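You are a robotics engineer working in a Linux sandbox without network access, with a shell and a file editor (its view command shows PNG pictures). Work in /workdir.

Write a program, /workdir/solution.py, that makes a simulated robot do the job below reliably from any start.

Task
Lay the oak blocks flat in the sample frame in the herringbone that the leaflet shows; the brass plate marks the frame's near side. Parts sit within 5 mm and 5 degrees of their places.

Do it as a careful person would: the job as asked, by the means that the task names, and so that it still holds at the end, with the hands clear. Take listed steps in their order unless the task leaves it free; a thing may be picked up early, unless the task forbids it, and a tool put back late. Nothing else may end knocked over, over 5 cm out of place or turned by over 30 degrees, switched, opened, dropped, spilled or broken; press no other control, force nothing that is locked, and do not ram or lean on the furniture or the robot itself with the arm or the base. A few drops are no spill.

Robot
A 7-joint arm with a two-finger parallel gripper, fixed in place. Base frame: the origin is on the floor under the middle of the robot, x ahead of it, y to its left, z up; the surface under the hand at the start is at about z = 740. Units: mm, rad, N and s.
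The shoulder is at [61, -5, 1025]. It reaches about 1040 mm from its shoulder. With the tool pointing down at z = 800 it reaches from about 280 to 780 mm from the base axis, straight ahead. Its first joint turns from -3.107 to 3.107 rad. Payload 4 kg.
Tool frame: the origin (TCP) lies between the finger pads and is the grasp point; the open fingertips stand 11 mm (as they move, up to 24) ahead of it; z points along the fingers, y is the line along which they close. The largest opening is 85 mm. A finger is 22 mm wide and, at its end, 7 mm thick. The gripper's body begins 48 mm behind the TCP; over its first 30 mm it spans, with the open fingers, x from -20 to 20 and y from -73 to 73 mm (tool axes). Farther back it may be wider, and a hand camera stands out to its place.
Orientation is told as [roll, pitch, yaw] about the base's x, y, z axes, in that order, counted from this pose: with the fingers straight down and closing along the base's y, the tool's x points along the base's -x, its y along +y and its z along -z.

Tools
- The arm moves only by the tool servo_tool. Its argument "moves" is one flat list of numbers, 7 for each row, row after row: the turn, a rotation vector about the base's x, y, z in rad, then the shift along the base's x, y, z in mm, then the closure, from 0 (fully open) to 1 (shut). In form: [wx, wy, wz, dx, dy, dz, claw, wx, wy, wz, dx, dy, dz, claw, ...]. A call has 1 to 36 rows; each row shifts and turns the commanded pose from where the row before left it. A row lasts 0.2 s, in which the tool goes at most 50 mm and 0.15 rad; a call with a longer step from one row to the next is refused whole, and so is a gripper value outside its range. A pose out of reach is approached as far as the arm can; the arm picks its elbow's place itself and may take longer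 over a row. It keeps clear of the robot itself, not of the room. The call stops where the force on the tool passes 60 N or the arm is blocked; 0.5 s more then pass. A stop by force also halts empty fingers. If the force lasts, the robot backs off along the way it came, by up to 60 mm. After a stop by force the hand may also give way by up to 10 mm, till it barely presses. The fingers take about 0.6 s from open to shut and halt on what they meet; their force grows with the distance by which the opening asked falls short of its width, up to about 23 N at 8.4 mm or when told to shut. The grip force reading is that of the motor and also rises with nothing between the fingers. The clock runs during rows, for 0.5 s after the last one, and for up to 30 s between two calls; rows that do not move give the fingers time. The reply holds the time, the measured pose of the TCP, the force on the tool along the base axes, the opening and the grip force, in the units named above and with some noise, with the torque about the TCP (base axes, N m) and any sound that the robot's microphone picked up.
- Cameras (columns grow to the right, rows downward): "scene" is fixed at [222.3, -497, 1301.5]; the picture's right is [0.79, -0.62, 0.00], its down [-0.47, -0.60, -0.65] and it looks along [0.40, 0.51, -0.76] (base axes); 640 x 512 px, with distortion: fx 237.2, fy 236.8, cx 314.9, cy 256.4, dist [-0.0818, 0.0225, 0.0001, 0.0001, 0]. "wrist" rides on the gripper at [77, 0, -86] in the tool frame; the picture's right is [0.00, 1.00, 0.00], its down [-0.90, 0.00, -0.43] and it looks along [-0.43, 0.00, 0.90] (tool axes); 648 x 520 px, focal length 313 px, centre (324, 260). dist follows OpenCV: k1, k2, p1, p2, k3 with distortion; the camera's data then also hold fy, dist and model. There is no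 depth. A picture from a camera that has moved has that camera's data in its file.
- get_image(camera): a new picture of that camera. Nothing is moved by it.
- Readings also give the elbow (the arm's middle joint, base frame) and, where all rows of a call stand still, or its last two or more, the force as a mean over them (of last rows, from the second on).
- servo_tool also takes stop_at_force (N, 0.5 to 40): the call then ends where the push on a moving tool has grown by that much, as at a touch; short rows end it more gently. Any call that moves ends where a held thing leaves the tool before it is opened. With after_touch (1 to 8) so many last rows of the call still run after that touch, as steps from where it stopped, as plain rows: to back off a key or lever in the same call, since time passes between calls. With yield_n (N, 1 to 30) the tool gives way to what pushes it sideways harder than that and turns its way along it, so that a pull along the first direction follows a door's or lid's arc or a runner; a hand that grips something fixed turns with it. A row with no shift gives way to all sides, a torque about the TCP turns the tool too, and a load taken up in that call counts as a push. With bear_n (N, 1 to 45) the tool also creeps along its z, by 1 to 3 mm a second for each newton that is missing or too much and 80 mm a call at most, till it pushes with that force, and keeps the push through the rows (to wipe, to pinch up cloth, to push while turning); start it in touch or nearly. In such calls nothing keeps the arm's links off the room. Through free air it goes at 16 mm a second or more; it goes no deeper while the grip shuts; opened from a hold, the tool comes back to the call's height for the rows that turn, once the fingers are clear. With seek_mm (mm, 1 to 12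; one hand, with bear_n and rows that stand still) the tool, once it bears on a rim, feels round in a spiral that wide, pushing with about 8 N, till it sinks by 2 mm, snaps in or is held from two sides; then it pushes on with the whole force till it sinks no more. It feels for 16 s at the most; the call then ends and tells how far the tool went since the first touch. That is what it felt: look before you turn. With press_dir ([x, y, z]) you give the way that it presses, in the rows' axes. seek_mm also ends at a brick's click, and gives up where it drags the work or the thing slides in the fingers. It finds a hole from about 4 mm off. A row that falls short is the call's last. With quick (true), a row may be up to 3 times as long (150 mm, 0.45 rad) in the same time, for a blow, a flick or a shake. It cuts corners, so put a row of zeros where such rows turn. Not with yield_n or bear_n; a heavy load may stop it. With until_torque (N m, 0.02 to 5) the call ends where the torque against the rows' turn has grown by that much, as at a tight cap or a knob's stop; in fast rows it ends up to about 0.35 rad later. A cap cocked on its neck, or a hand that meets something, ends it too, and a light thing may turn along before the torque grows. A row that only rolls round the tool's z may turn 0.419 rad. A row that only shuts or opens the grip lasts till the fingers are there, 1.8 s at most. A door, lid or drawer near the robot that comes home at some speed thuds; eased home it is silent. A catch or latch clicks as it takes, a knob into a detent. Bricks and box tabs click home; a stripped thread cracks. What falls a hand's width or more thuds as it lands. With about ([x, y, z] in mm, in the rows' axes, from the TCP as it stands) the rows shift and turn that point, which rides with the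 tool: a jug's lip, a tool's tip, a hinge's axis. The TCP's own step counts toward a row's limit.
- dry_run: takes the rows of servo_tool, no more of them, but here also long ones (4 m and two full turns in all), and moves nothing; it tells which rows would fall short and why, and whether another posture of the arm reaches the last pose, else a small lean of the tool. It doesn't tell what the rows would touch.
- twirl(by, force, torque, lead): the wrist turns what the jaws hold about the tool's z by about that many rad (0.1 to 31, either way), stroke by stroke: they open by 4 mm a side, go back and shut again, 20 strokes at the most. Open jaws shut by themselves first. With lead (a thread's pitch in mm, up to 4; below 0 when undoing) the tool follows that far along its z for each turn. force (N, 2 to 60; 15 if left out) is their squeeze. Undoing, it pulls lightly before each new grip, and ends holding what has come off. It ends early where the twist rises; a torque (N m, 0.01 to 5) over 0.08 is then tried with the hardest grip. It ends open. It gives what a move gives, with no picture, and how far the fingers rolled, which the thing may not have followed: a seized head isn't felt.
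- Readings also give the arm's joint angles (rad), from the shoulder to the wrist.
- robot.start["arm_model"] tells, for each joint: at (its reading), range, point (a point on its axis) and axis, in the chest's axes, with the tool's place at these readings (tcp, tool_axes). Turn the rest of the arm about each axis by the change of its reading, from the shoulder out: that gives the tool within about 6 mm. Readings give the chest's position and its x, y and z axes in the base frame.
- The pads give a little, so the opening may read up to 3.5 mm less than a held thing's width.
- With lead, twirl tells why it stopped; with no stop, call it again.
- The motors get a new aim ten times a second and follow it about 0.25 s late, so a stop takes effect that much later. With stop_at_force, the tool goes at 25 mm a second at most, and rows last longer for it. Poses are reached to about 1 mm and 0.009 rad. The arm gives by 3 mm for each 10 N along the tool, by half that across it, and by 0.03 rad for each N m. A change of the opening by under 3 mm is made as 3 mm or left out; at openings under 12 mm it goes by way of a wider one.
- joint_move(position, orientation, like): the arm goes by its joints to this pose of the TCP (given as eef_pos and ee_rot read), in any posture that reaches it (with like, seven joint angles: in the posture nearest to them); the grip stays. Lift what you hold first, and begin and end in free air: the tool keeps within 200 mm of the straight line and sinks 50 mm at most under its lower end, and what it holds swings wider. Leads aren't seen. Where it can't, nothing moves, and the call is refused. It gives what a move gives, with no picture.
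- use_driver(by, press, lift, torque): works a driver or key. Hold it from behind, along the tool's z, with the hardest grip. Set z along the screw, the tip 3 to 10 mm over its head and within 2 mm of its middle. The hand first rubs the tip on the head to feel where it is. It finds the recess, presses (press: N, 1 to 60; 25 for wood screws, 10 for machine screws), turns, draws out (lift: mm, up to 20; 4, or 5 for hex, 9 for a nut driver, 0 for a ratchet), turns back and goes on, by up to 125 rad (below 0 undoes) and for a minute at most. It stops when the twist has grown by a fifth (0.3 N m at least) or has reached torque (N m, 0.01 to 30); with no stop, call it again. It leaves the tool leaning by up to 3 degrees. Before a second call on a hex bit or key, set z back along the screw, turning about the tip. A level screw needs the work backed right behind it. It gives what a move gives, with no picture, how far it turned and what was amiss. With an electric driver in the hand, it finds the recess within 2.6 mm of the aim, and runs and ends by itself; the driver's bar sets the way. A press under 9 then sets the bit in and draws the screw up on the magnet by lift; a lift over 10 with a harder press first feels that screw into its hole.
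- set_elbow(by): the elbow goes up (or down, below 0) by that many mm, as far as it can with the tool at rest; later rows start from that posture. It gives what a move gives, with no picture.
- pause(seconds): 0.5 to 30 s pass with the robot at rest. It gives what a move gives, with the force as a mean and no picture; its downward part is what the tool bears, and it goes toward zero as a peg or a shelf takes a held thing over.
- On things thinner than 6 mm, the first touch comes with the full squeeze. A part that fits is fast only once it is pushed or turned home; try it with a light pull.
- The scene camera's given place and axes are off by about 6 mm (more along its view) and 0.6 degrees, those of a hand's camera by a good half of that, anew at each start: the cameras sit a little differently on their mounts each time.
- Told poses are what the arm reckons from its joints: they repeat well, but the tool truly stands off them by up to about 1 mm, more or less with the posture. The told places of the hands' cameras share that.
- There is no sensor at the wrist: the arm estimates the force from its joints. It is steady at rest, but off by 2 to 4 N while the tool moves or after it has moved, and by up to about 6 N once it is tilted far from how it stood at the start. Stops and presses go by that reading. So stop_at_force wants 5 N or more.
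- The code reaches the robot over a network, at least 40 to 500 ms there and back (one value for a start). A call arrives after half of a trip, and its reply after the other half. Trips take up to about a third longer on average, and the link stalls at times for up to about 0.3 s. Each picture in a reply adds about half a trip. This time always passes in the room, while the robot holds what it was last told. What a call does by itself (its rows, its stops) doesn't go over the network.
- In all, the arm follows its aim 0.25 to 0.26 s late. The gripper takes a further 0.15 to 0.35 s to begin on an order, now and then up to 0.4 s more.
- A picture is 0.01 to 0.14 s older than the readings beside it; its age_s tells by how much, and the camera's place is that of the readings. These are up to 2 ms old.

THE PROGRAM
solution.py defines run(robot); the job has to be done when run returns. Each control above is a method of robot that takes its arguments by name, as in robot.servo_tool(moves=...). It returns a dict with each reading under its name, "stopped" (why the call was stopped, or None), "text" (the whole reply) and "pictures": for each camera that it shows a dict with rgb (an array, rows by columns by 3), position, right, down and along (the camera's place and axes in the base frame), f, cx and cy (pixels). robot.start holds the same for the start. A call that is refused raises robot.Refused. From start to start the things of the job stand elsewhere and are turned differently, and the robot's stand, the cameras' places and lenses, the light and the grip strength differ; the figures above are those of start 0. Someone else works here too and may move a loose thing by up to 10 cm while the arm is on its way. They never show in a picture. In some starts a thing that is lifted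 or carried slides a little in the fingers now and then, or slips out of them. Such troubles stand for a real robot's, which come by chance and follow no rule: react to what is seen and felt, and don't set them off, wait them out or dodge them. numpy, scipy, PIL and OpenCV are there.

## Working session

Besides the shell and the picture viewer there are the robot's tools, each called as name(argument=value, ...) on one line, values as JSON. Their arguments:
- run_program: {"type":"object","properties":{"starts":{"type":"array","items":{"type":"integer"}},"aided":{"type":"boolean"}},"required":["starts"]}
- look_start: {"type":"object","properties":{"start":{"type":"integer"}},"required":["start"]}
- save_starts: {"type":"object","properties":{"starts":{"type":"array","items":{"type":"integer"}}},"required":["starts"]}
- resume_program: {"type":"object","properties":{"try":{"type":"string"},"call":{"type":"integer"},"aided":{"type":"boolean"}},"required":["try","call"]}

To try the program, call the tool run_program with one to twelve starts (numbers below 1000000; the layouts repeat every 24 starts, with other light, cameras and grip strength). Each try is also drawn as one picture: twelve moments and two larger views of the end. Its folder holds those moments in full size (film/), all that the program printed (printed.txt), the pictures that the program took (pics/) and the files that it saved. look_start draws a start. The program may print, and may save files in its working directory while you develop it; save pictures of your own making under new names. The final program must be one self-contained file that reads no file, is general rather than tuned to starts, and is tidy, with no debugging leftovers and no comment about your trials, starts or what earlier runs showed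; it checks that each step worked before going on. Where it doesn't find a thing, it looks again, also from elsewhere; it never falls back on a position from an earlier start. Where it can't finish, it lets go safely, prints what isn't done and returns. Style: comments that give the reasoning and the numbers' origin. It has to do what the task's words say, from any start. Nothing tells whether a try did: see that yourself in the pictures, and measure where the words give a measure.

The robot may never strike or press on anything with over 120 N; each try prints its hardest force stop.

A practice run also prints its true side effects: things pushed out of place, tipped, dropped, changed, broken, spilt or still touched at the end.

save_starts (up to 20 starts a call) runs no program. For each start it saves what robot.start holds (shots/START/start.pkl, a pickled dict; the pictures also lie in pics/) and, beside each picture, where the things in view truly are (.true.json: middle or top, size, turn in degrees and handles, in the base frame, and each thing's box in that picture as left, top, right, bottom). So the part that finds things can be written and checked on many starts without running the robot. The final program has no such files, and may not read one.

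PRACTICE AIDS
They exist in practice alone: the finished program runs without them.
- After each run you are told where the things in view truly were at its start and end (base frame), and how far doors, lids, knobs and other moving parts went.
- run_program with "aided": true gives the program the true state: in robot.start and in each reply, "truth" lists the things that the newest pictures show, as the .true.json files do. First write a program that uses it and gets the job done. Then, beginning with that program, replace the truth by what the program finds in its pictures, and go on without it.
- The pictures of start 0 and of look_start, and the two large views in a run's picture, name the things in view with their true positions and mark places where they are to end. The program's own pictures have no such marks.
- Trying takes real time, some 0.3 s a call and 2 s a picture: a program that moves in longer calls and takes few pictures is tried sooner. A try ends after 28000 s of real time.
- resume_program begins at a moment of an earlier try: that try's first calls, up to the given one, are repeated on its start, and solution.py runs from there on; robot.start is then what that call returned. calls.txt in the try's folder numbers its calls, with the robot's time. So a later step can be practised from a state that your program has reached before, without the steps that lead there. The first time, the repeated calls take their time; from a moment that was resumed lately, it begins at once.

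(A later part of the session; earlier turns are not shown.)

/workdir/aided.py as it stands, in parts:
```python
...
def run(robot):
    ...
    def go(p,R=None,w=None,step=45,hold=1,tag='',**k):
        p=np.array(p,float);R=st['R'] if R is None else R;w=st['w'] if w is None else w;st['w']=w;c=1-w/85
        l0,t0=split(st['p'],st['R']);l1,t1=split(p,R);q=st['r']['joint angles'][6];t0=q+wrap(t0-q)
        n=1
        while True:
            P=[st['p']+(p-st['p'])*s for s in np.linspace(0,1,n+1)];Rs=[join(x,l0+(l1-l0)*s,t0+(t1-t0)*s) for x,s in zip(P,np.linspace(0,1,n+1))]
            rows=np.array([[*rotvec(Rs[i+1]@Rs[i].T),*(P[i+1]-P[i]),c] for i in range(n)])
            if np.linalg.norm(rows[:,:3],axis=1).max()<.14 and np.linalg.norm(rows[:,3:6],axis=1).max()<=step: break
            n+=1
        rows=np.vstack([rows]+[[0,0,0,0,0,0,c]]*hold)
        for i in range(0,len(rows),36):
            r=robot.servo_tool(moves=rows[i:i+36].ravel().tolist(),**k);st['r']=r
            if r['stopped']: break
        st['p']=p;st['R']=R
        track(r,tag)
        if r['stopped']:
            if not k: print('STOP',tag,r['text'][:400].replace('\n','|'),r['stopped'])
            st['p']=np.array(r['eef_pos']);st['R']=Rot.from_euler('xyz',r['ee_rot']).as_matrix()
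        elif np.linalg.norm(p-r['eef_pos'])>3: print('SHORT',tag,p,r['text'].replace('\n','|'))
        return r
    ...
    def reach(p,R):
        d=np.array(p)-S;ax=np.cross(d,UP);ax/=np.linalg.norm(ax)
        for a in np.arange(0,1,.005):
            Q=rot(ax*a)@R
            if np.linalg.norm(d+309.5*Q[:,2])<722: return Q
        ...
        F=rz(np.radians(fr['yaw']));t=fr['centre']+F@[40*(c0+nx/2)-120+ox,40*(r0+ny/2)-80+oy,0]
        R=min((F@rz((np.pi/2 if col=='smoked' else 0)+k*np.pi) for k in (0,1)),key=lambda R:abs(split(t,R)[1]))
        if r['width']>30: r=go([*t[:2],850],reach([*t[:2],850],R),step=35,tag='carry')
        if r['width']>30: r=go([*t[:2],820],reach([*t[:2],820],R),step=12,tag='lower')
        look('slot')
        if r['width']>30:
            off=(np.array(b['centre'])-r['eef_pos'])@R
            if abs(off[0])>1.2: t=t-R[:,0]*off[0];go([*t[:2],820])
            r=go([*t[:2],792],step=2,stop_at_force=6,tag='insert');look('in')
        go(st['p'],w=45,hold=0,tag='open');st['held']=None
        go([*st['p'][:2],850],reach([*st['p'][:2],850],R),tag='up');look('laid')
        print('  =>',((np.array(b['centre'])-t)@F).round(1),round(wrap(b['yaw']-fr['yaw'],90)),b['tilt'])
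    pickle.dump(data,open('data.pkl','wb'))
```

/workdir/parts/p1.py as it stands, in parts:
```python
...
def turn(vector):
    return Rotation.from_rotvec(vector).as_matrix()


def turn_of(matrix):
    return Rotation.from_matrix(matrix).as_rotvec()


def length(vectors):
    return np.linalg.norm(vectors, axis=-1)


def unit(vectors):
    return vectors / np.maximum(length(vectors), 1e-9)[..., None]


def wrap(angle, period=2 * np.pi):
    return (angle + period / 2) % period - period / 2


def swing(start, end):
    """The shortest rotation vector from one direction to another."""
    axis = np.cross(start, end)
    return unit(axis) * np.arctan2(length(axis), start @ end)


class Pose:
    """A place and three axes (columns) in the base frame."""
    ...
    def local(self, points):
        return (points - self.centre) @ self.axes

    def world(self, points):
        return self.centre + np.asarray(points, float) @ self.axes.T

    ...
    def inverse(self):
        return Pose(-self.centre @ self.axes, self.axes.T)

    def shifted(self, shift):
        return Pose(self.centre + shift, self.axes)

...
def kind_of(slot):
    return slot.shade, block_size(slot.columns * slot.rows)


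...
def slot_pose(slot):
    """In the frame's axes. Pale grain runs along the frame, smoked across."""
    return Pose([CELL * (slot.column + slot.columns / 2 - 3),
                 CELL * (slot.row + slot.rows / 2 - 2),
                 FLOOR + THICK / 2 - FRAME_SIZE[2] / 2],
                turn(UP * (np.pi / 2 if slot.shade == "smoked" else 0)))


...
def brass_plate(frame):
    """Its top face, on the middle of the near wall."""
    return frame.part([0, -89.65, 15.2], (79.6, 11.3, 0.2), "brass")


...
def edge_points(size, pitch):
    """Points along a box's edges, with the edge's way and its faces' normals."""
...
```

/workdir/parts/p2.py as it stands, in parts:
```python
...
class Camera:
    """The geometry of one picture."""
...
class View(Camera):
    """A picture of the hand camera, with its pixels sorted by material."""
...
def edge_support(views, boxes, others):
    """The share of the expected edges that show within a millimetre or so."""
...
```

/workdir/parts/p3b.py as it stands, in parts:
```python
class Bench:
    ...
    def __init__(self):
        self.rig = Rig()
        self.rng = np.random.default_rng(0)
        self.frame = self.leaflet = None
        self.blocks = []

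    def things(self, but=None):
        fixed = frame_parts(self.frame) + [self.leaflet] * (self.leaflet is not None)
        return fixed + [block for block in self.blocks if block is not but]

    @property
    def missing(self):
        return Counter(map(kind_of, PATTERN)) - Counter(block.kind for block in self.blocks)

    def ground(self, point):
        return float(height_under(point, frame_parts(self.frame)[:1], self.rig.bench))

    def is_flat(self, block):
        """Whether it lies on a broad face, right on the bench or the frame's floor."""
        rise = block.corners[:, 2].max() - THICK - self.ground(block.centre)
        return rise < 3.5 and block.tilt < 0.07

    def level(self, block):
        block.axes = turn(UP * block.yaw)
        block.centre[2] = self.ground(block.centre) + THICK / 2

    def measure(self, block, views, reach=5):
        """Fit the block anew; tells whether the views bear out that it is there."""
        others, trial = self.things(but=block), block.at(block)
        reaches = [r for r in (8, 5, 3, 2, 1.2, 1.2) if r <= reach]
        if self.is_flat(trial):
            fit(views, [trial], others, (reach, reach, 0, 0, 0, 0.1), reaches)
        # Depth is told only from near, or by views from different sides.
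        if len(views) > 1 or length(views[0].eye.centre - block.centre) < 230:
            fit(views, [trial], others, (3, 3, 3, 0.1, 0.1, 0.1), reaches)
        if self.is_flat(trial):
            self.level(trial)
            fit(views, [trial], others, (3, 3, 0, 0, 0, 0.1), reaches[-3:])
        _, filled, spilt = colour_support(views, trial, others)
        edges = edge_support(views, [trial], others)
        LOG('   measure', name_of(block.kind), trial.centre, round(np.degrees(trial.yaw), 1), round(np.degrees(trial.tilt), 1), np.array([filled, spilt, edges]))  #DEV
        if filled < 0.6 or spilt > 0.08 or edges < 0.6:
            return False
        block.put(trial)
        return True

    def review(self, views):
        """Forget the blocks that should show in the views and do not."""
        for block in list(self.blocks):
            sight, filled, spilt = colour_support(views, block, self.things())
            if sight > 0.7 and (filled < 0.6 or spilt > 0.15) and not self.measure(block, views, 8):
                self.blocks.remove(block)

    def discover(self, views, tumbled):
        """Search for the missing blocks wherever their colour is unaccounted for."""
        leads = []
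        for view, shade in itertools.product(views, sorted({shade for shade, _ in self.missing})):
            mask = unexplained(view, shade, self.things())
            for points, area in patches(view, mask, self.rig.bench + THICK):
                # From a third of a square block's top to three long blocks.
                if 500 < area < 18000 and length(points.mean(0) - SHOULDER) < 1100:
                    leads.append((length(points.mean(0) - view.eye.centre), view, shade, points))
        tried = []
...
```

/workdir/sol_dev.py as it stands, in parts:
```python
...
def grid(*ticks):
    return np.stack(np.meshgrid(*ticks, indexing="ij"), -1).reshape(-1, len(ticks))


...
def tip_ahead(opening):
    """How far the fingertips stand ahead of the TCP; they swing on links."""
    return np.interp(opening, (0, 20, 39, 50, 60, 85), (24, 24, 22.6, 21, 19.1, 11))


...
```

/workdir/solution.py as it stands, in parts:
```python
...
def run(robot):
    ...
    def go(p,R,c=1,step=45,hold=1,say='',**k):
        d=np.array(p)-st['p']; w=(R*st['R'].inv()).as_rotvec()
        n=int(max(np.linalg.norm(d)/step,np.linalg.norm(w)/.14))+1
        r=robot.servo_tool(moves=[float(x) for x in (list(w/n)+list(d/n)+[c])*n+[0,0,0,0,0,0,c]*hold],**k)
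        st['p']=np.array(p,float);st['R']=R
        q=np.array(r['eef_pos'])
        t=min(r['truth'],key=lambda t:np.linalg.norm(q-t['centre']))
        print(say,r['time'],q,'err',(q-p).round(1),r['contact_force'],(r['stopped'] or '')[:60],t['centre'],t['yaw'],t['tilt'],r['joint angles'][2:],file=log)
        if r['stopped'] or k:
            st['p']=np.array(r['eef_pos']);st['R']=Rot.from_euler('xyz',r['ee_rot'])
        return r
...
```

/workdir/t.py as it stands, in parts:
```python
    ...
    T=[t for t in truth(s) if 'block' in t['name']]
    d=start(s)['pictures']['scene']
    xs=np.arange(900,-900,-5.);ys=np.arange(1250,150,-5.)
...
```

View /workdir/pics/a.png

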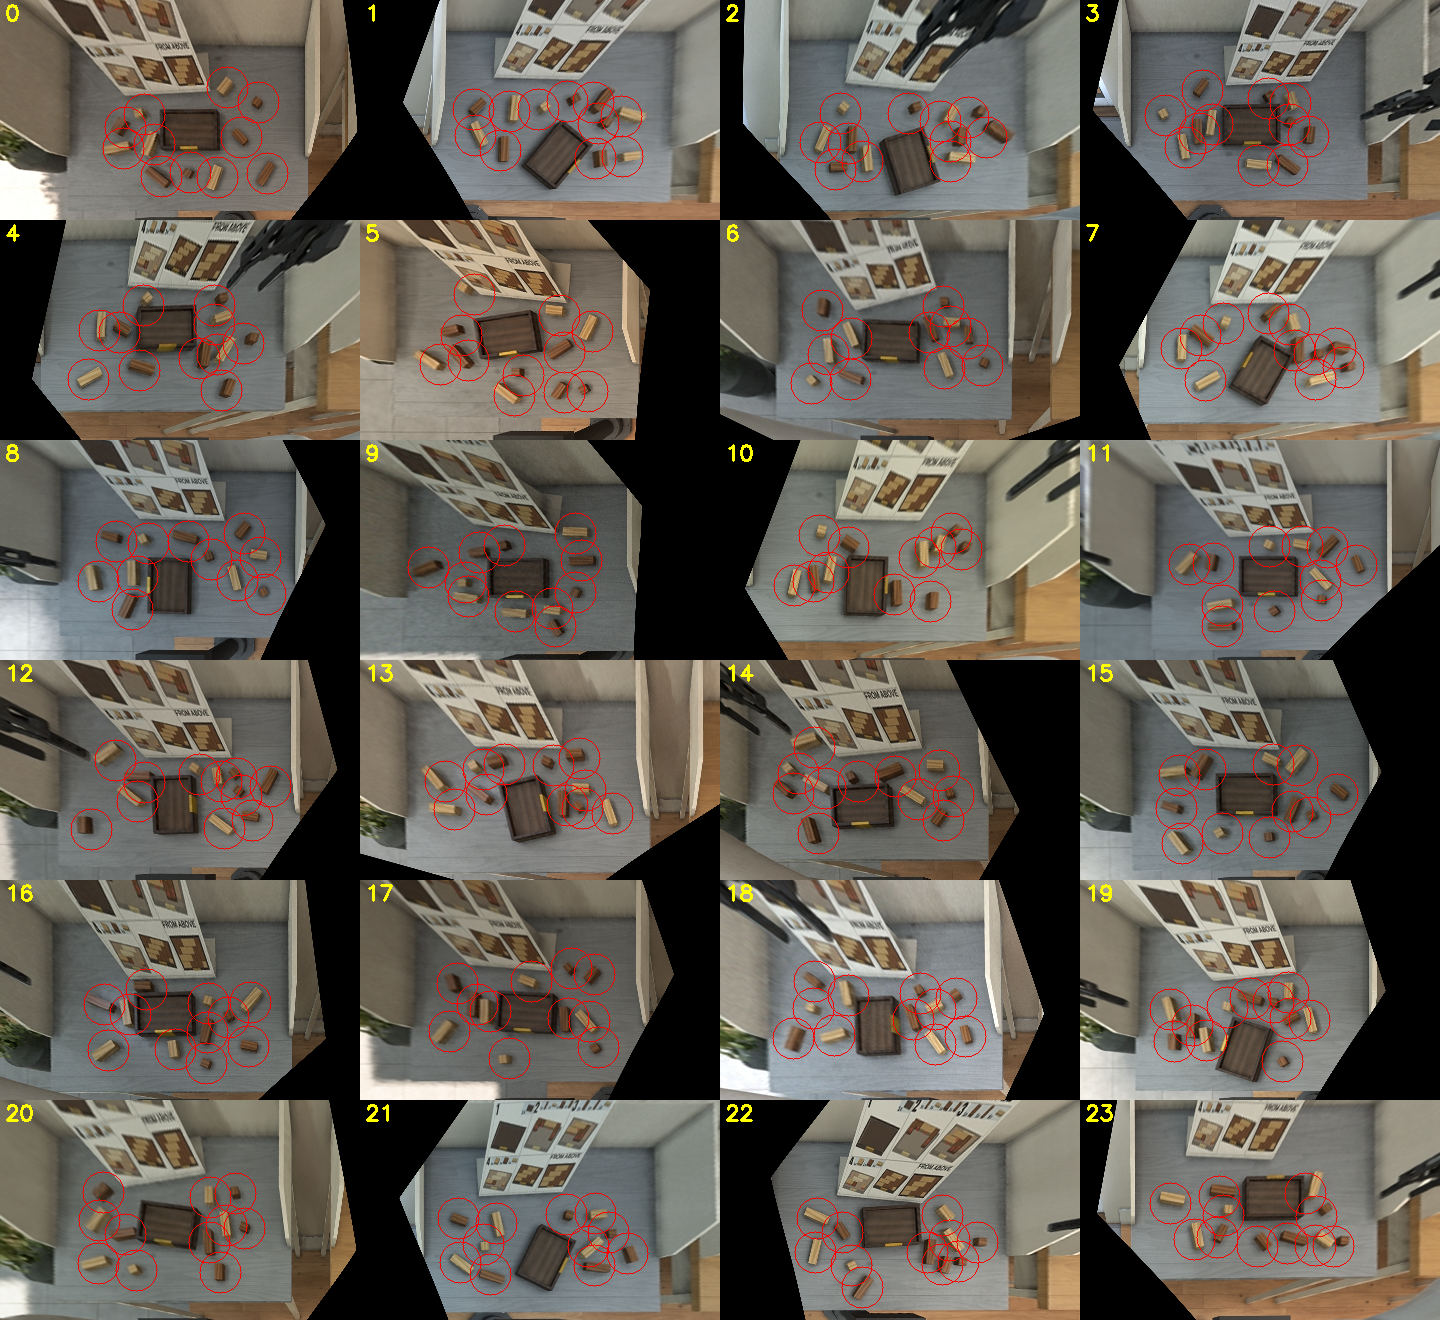

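```bash
cd /workdir && cat > parts/p4.py <<'EOF'
# ------------------------------------------------------------------ the arm

SHOULDER = np.array([60.0, 0.0, 1025.0])
WRIST = 309.5       # from the TCP up to the wrist's centre, by the arm's model
STRETCH = 724.0     # shoulder to wrist: upper arm 421 and forearm 314, a little bent
FOLD = 280.0        # the same with the elbow nearly at its stop
TWIST = 2.7         # of the last joint's 3.1; the elbow's swing takes the rest
OPEN = 85.0


def tip_ahead(opening):
    """How far the fingertips stand ahead of the TCP; they swing on links."""
    return np.interp(opening, (0, 20, 39, 50, 60, 85), (24, 24, 22.6, 21, 19.1, 11))


def gripper_parts(opening):
    """Boxes round the fingertips, pads, links and palm, in the hand's axes."""
    tip, gap = -tip_ahead(opening), opening / 2
    fingers = [(11, (gap, gap + 7), (tip, tip + 14)),
               (11, (gap, gap + 13), (tip + 14, tip + 38)),
               (19, (gap - 1, gap + 32), (tip + 38, tip + 55)),
               (20, (min(gap - 1, 19), 73), (tip + 50, 78))]
    spans = [((-x, x), np.multiply(y, side), z) for x, y, z in fingers for side in (-1, 1)]
    spans += [((-20, 20), (-45, 45), (48, 78)), ((-38, 38), (-42, 42), (70, 150))]
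    return [Box(np.mean(span, 1), np.eye(3), np.ptp(span, axis=1), "hand") for span in spans]


@functools.lru_cache(maxsize=None)
def hand_points(opening):
    """Points all over the hand, and the berth that each should be given."""
    camera = Box([-70, 0, 125], np.eye(3), (72, 70, 96), "hand")
    wrist = Box([0, 0, 250], np.eye(3), (90, 90, 200), "hand")
    points = np.vstack([np.vstack([part.corners, part.world(edge_points(part.size, 12)[0])])
                        for part in gripper_parts(opening) + [camera, wrist]])
    return points, np.interp(points[:, 2], (-15, 70), (0, 10))


def bearing(point):
    return np.arctan2(*(point - SHOULDER)[1::-1])


def outward(point):
    """The axis about which a hand leans to point away from the shoulder."""
    return unit(np.cross(point - SHOULDER, UP))


def lean_and_twist(hand):
    """The hand's lean as a rotation vector, and about what its last joint reads."""
    lean = swing(UP, hand.axes[:, 2])
    upright = Pose(hand.centre, turn(-lean) @ hand.axes)
    return lean, wrap(upright.yaw - bearing(hand.world(UP * WRIST)) + np.pi)


def hand_at(centre, lean, twist):
    wrist = centre + turn(lean) @ UP * WRIST
    return Pose(centre, turn(lean) @ turn(UP * (twist + bearing(wrist) - np.pi)))


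def stretch(hand):
    return length(hand.world(UP * WRIST) - SHOULDER)


def reachable(hand):
    return FOLD < stretch(hand) < STRETCH and abs(lean_and_twist(hand)[1]) < TWIST


def within_reach(hand):
    """The hand, leaned about its fingertips no more than the arm needs."""
    hand, pivot = hand.shifted(0), hand.world(-UP * tip_ahead(CELL))
    for _ in range(200):
        if FOLD < stretch(hand) < STRETCH:
            break
        hand.move(0, outward(pivot) * (0.004 if stretch(hand) > FOLD else -0.004), pivot)
    return hand


def trajectory(stations, roll, step):
    """Poses through the stations, `step` mm and 0.14 rad apart at most.

    Blending the twist, from the last joint's reading `roll` on, turns the hand
    the way round that stays inside that joint's range.
    """
    poses = [stations[0]]
    lean, twist = lean_and_twist(stations[0])
    start = np.r_[stations[0].centre, lean, roll + wrap(twist - roll)]
    for station in stations[1:]:
        end = np.hstack([station.centre, *lean_and_twist(station)])
        for count in itertools.count(int(length((end - start)[:3]) / step) + 1):
            leg = [hand_at(v[:3], v[3:6], v[6]) for v in np.linspace(start, end, count + 1)]
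            if all(length(turn_of(b.axes @ a.axes.T)) < 0.14 for a, b in zip(leg, leg[1:])):
                break
        poses, start = poses + leg[1:], end
    return poses


class Arm:
    """Moves the hand and keeps its readings."""

    def __init__(self, robot):
        self.robot = robot
        self.opening = OPEN
        self.correction = Pose(np.zeros(3), np.eye(3))
        self.read(robot.start)
        self.from_camera = Camera(self.picture("wrist")).told.inverse() @ self.reading

    def read(self, reply):
        self.reading = Pose(reply["eef_pos"], Rotation.from_euler("xyz", reply["ee_rot"]).as_matrix())
        self.width = reply["width"]
        self.roll = reply["joint angles"][6]
        self.reply = reply  #DEV

    @property
    def pose(self):
        return self.reading @ self.correction

    def picture(self, camera):
        return self.robot.get_image(camera=camera)["pictures"][camera]

    def look(self, rig):
        """A view of the hand camera.

        Its told place and the TCP's differ by up to a millimetre. All is
        measured by the camera, so the readings are brought into line with it.
        """
        picture = self.picture("wrist")
        self.correction = self.reading.inverse() @ Camera(picture).told @ self.from_camera
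        RECORD(self, picture)  #DEV
        return View(picture, rig, self.pose, self.width)

    def move(self, *stations, opening=None, step=45.0, touch=None):
        """Go through the stations; tells whether the hand got there unhindered.

        With `touch` it goes slowly and stops at a push of that many newtons.
        """
        self.opening = self.opening if opening is None else min(opening, OPEN)
        poses = trajectory([self.pose, *stations], self.roll, step)
        # The last row stands still, for the arm to catch up with its aim.
        rows = [[*turn_of(b.axes @ a.axes.T), *(b.centre - a.centre), 1 - self.opening / OPEN]
                for a, b in zip(poses, poses[1:] + poses[-1:])]
        guard = {"stop_at_force": touch} if touch else {}
        for first in range(0, len(rows), 36):
            moves = np.round(rows[first:first + 36], 5).ravel().tolist()
            reply = self.robot.servo_tool(moves=moves, **guard)
            self.read(reply)
            LOG('      mv', reply['time'], len(rows), self.pose.centre, 'err', self.pose.centre - poses[-1].centre, 1000 * turn_of(self.pose.axes @ poses[-1].axes.T), 'F', reply['contact_force'], 'w', self.width, 'q7', self.roll, (reply['stopped'] or '')[:90])  #DEV
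            if reply["stopped"]:
                return False
        return length(self.pose.centre - poses[-1].centre) < 10


EOF
cat > parts/p5.py <<'EOF'
# ----------------------------------------------------------------- planning

SHALLOW = 6.5    # grip depth for laying: laid blocks stand 8 mm above the brass
DEEP = 15.0      # grip depth for just moving a block
HOVER = 40.0     # from this far back the camera sees past the fingers
MOST_LEAN = 0.8  # beyond it the palm would meet the bench before the fingers

Grasp = namedtuple("Grasp", "cost hand width opening")


def skin(block):
    return block.world(np.vstack([SIGNS * block.half, edge_points(block.size, 8)[0]]))


def gap_to(points, things):
    """Each point's distance from the nearest of the things."""
    return np.min([thing.distance(points) for thing in things], 0)


def obstacles(bench, but):
    """All that stands on the bench, with the leaflet's prop behind its board."""
    things = bench.things(but)
    if bench.leaflet:
        things.append(bench.leaflet.part([0, 0, -60], (*LEAFLET_SIZE[:2], 120), "paper"))
    return things


def room(bench, hand, opening, but=None):
    """How near the hand comes to anything, beyond its berth."""
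    points, berth = hand_points(round(opening))
    points = hand.world(points)
    gaps = np.minimum(gap_to(points, obstacles(bench, but)), points[:, 2] - bench.rig.bench)
    return (gaps - berth).min()


def backed(hand, distance=HOVER):
    return hand.shifted(hand.axes[:, 2] * distance)


def grip_depth(hand, block):
    """How far below the block's top the fingertips reach."""
    tips = np.vstack([part.corners for part in gripper_parts(CELL - 1)[:2]])
    side = np.sign(hand.axes[:, 2] @ block.axes[:, 2])
    return THICK / 2 - (side * block.local(hand.world(tips))[:, 2]).min()


def fit_for_laying(hand, block):
    return abs(hand.axes[:, 2] @ block.axes[:, 2]) > np.cos(0.25) and grip_depth(hand, block) < 10


def grasps(bench, block):
    """All ways to take the block across a narrow side, each with its cost."""
    leans = np.outer((1, -1), (0.05, 0.1, 0.15, 0.25, 0.35, 0.45, 0.55, 0.65, 0.75))
    for k, side in itertools.product(range(3), (1, -1)):
        along, upright = sorted({0, 1, 2} - {k}, key=lambda j: abs(block.axes[2, j]))
        if block.size[k] > CELL or abs(block.axes[2, k]) > np.sin(MOST_LEAN):
            continue
        y, z = side * block.axes[:, k], block.axes[:, upright] * np.sign(block.axes[2, upright])
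        top = Pose(block.centre + z * block.half[upright], np.column_stack([np.cross(y, z), y, z]))
        spare = max(block.half[along] - 11, 0)
        for lean, share in itertools.product([0, *leans.ravel()], (0, -0.4, 0.4, -1, 1)):
            # A hand that leans more holds too little of the top edge; it grips
            # deep instead, and the block is set down again somewhere handier.
            direct = abs(lean) < 0.2 and upright == 2
            depth = (SHALLOW + 5 * abs(lean) if direct else DEEP) - 11 * abs(np.sin(lean))
            hand = backed(top @ Pose([share * spare, 0, -depth], turn([0, lean, 0])),
                          tip_ahead(block.size[k]))
            # Boards stand round the bench, so the camera should face inward.
            outside = max(0, -bench.inside(hand.world([-106, 0, 77])))
            cost = (150 * (not direct) + 150 * abs(lean) + 4 * abs(share * spare)
                    + 0.3 * outside + 5 * abs(lean_and_twist(hand)[1]))
            for play, risk in ((16, 0), (7, 30)):
                yield Grasp(cost + risk, hand, block.size[k], block.size[k] + play)


def best_grasp(bench, block, failed, like=None):
    """The cheapest grasp with room, unlike the failed ones and near `like`."""
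    def cost(grasp):
        repeats = sum(length(grasp.hand.world(SIGNS * 30) - hand.world(SIGNS * 30)).max() < 10
                      for hand in failed)
        change = length(turn_of(grasp.hand.axes @ like.axes.T)) if like else 0
        return grasp.cost + 150 * repeats + 20 * change

    for grasp in sorted(grasps(bench, block), key=cost):
        hand = grasp.hand
        if cost(grasp) > 500:
            break
        if (hand.tilt < MOST_LEAN and reachable(hand)
                and room(bench, hand, grasp.opening, block) > 0.8
                and room(bench, hand, grasp.width, block) > 0.3):
            return grasp
    return None


def route(bench, start, goal, roll, held=None):
    """Stations from one pose to another: up, across clear of everything, down.

    A held block travels low, and over the laid work no farther than it must.
    """
    cargo = start.local(skin(held)) if held else np.zeros((0, 3))
    tops = [thing.corners[:, 2].max() for thing in bench.things(held) if thing.shade != "paper"]
    level = max(*tops, bench.rig.bench + FLOOR + THICK) + (9 if held else 30)
    lowest = np.vstack([cargo, hand_points(round(CELL))[0]])

    def raised(hand):
        return within_reach(hand.shifted(UP * max(0, level - hand.world(lowest)[:, 2].min())))

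    def cost(stations):
        total, poses = 0.0, trajectory(stations, roll, 25)
        for before, hand in zip(poses, poses[1:]):
            over = held is not None and bench.frame.distance(hand.centre - UP * 60) < 30
            total += length(hand.centre - before.centre) * (4 if over else 1)
            total += 100 * max(0, 5 - room(bench, hand, CELL, held)) + 20 * max(0, FOLD - stretch(hand))
            if held:
                total += 100 * max(0, 4 - gap_to(hand.world(cargo), obstacles(bench, held)).min())
        return total

    first, last = raised(start), raised(goal)
    ways = [[first, last]]
    poses = trajectory(ways[0], roll, 25)
    middle = poses[len(poses) // 2]
    for size, angle in itertools.product((80, 180), np.arange(8) * np.pi / 4):
        centre = middle.centre + turn(UP * angle) @ (size, 0, 0)
        if bench.inside(centre) > 30:
            ways.append([first, raised(hand_at(centre, *lean_and_twist(middle))), last])
    return min(ways, key=cost) + [goal]


def viewpoint(bench, spot, twist, distance):
    """A hand pose, as upright as may be, that has the spot amid the picture."""
    for lean in sorted(np.arange(-0.4, 1.0, 0.05), key=abs):
        tilt = outward(spot) * lean
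        hand = hand_at(spot + turn(tilt) @ UP * distance, tilt, twist)
        hand = hand.shifted(hand.axes[:, 0] * 20)
        if reachable(hand) and room(bench, hand, OPEN) > 25:
            return hand
    return None


def parking(bench, hand, block):
    """A hand pose that sets the held block down flat on a free, handy spot.

    One that is held on edge is tipped as far as the hand can lean. That is
    well past its balance at 27 degrees, so it lies down when it is let go.
    """
    grip, options = hand.inverse() @ block, []
    for side, yaw in itertools.product((1, -1), np.arange(-3, 5) * np.pi / 4):
        normal = side * grip.axes[:, 2]
        if normal[2] > -0.3:
            tip = swing(normal, UP)
            axes = turn(UP * (hand.yaw + yaw)) @ turn(unit(tip) * min(length(tip), MOST_LEAN))
            options.append((40 * abs(yaw), axes))
    spots = grid(np.arange(0, 800, 20), np.arange(-700, 701, 20), [bench.rig.bench + THICK / 2])
    spots = spots[(np.abs(length((spots - SHOULDER)[:, :2]) - 515) < 175)
                  & np.array([bench.inside(spot) > 30 for spot in spots])]
    things = obstacles(bench, block)
    spots = spots[gap_to(spots, things) > 35]
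    choices = sorted(itertools.product(options, spots),
                     key=lambda choice: choice[0][0] + length(choice[1] - block.centre))
    for free, ((_, axes), spot) in itertools.product((35, 15), choices):
        placed = block.at(Pose(spot, axes @ grip.axes))
        placed.centre[2] += bench.rig.bench - placed.corners[:, 2].min()
        goal = placed @ grip.inverse()
        if (reachable(goal) and gap_to(skin(placed), things).min() > free
                and room(bench, goal, CELL + 10, block) > 0):
            return goal
    return None


def fingertip(bench, point, block):
    """A pose of the shut hand that touches the point and nothing else."""
    for lean, twist in itertools.product(sorted(np.arange(-0.3, MOST_LEAN, 0.05), key=abs),
                                         (np.pi / 2, -np.pi / 2, 0, 0.8, -0.8)):
        tilt = outward(point) * lean
        hand = hand_at(point + turn(tilt) @ UP * tip_ahead(0), tilt, twist)
        # The tips' end is 22 x 14 mm; a leaning hand touches with its low edge.
        tips = hand.world(np.vstack([part.corners for part in gripper_parts(0)[:2]]))
        hand = hand.shifted(point - tips[tips[:, 2] < tips[:, 2].min() + 0.3].mean(0))
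        if reachable(hand.shifted(UP * 15)) and reachable(hand) and room(bench, hand, 0, block) > 0.5:
            return hand
    return None


def way_out(bench, block):
    """A shift that slides a block that cannot be gripped to where it can."""
    things, points = obstacles(bench, block), skin(block) + UP * 4
    tightest = min(gap_to(points, things).min(), 4) - 1
    ways, free = [turn(UP * angle)[:, 0] for angle in block.yaw + np.arange(24) * np.pi / 12], []
    for distance in range(15, 226, 15):
        ways = [way for way in ways if gap_to(points + way * distance, things).min() > tightest
                and bench.inside(block.centre + way * distance) > min(bench.inside(block.centre), 20)]
        for shift in (way * distance for way in ways):
            moved = block.at(block.shifted(shift))
            # Some 25 mm inside the upright hand's reach, as a slid block lags.
            far = max(0, length((moved.centre - SHOULDER)[:2]) - (STRETCH - 25))
            free.append((far - 0.1 * distance, shift))
            if not far and gap_to(skin(moved) + UP * 15, things).min() > 12:
                return shift
    return min(free, key=lambda pair: pair[0])[1] if free else None


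def seat(bench, slot, block):
    """Where a block should pass its neighbours' tops, and where it should lie.

    The neighbours stand 9 mm above the rim. Between the two heights the block
    can keep well away from them, even over the rim, and then close in.
    """
    frame, pose = bench.frame, slot_pose(slot)
    middle, half = pose.centre[:2], np.abs(pose.axes @ block.half)[:2]
    low, high = np.full(2, -10.0), np.full(2, 10.0)
    for other in bench.laid.values():
        corners = frame.local(other.corners)[:, :2] - middle
        ahead, behind = corners.min(0) - half, -half - corners.max(0)
        k = np.maximum(ahead, behind).argmax()
        if ahead[k] > behind[k]:
            high[k] = min(high[k], ahead[k])
        else:
            low[k] = max(low[k], -behind[k])
    roomiest = (low + high) / 2
    low, high = np.maximum(low, half - WELL - middle), np.minimum(high, WELL - half - middle)
    # A 0.4 mm gap covers the arm's error; 2.2 mm each way keeps within the 5.
    gap = np.minimum(0.4, (high - low) / 2)
    wanted = np.clip(np.where(slot.pack, np.multiply(slot.pack, 9), (low + high) / 2), -2.2, 2.2)
    final = np.clip(wanted, low + gap, high - gap)
    entry = np.clip(roomiest, final - 2.5, final + 2.5)
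    LOG('   seat', low, high, 'final', final, 'entry', entry)  #DEV
    return [frame @ pose.shifted([*offset, 0]) for offset in (entry, final)]


EOF
python - <<'EOF'
s=open('/workdir/parts/p3b.py').read()
s=s.replace('''        self.frame = self.leaflet = None
''','''        self.frame = self.leaflet = self.outline = None
''')
s=s.replace('''    def ground(self, point):''','''    @property
    def laid(self):
        """The block in each filled slot; the job's 5 mm and 5 degrees, less a margin."""
        return {slot: block for slot, block in itertools.product(PATTERN, self.blocks)
                if self.is_near(block, slot, 4.2, np.radians(4)) and self.is_flat(block)}

    def is_near(self, block, slot, distance, angle):
        if block.kind != kind_of(slot):
            return False
        place = self.frame @ slot_pose(slot)
        period = np.pi / 2 if slot.columns == slot.rows else np.pi
        return (length((block.centre - place.centre)[:2]) < distance
                and abs(wrap(block.yaw - place.yaw, period)) < angle)

    def stake_out(self):
        """Note the outline of all things: inside it there is bench for certain."""
        points = np.vstack([thing.corners[:, :2] for thing in self.things()] +
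                           ([] if self.outline is None else [self.outline[:, 0]]))
        self.outline = cv2.convexHull(points.astype(np.float32))

    def inside(self, point):
        """How far a point lies inside that outline."""
        return cv2.pointPolygonTest(self.outline, (float(point[0]), float(point[1])), True)

    def move_frame(self, pose):
        """What lies in the frame goes with it."""
        change = pose @ self.frame.inverse()
        for block in self.blocks:
            if (np.abs(self.frame.local(block.centre)[:2]) < WELL).all():
                block.put(change @ block)
        self.frame.put(pose)

    def measure_frame(self, views, held=()):
        """Fit the frame anew; tells whether the views bear out that it is there."""
        trial, others = self.frame.at(self.frame), [*self.blocks, *held]
        parts = [trial, brass_plate(trial)]
        fit(views, parts, others, (1.5, 1.5, 0, 0, 0, 0.005), (3, 2, 1.2, 1.2))
        support = edge_support(views, parts, others)
        LOG('   frame', trial.centre - self.frame.centre, round(np.degrees(trial.yaw - self.frame.yaw), 2), round(support, 2))  #DEV
        if support < 0.6:
            return False
        self.move_frame(trial)
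        return True

    def ground(self, point):''')
open('/workdir/parts/p3b.py','w').write(s)
EOF
```

```text
(no output)
```

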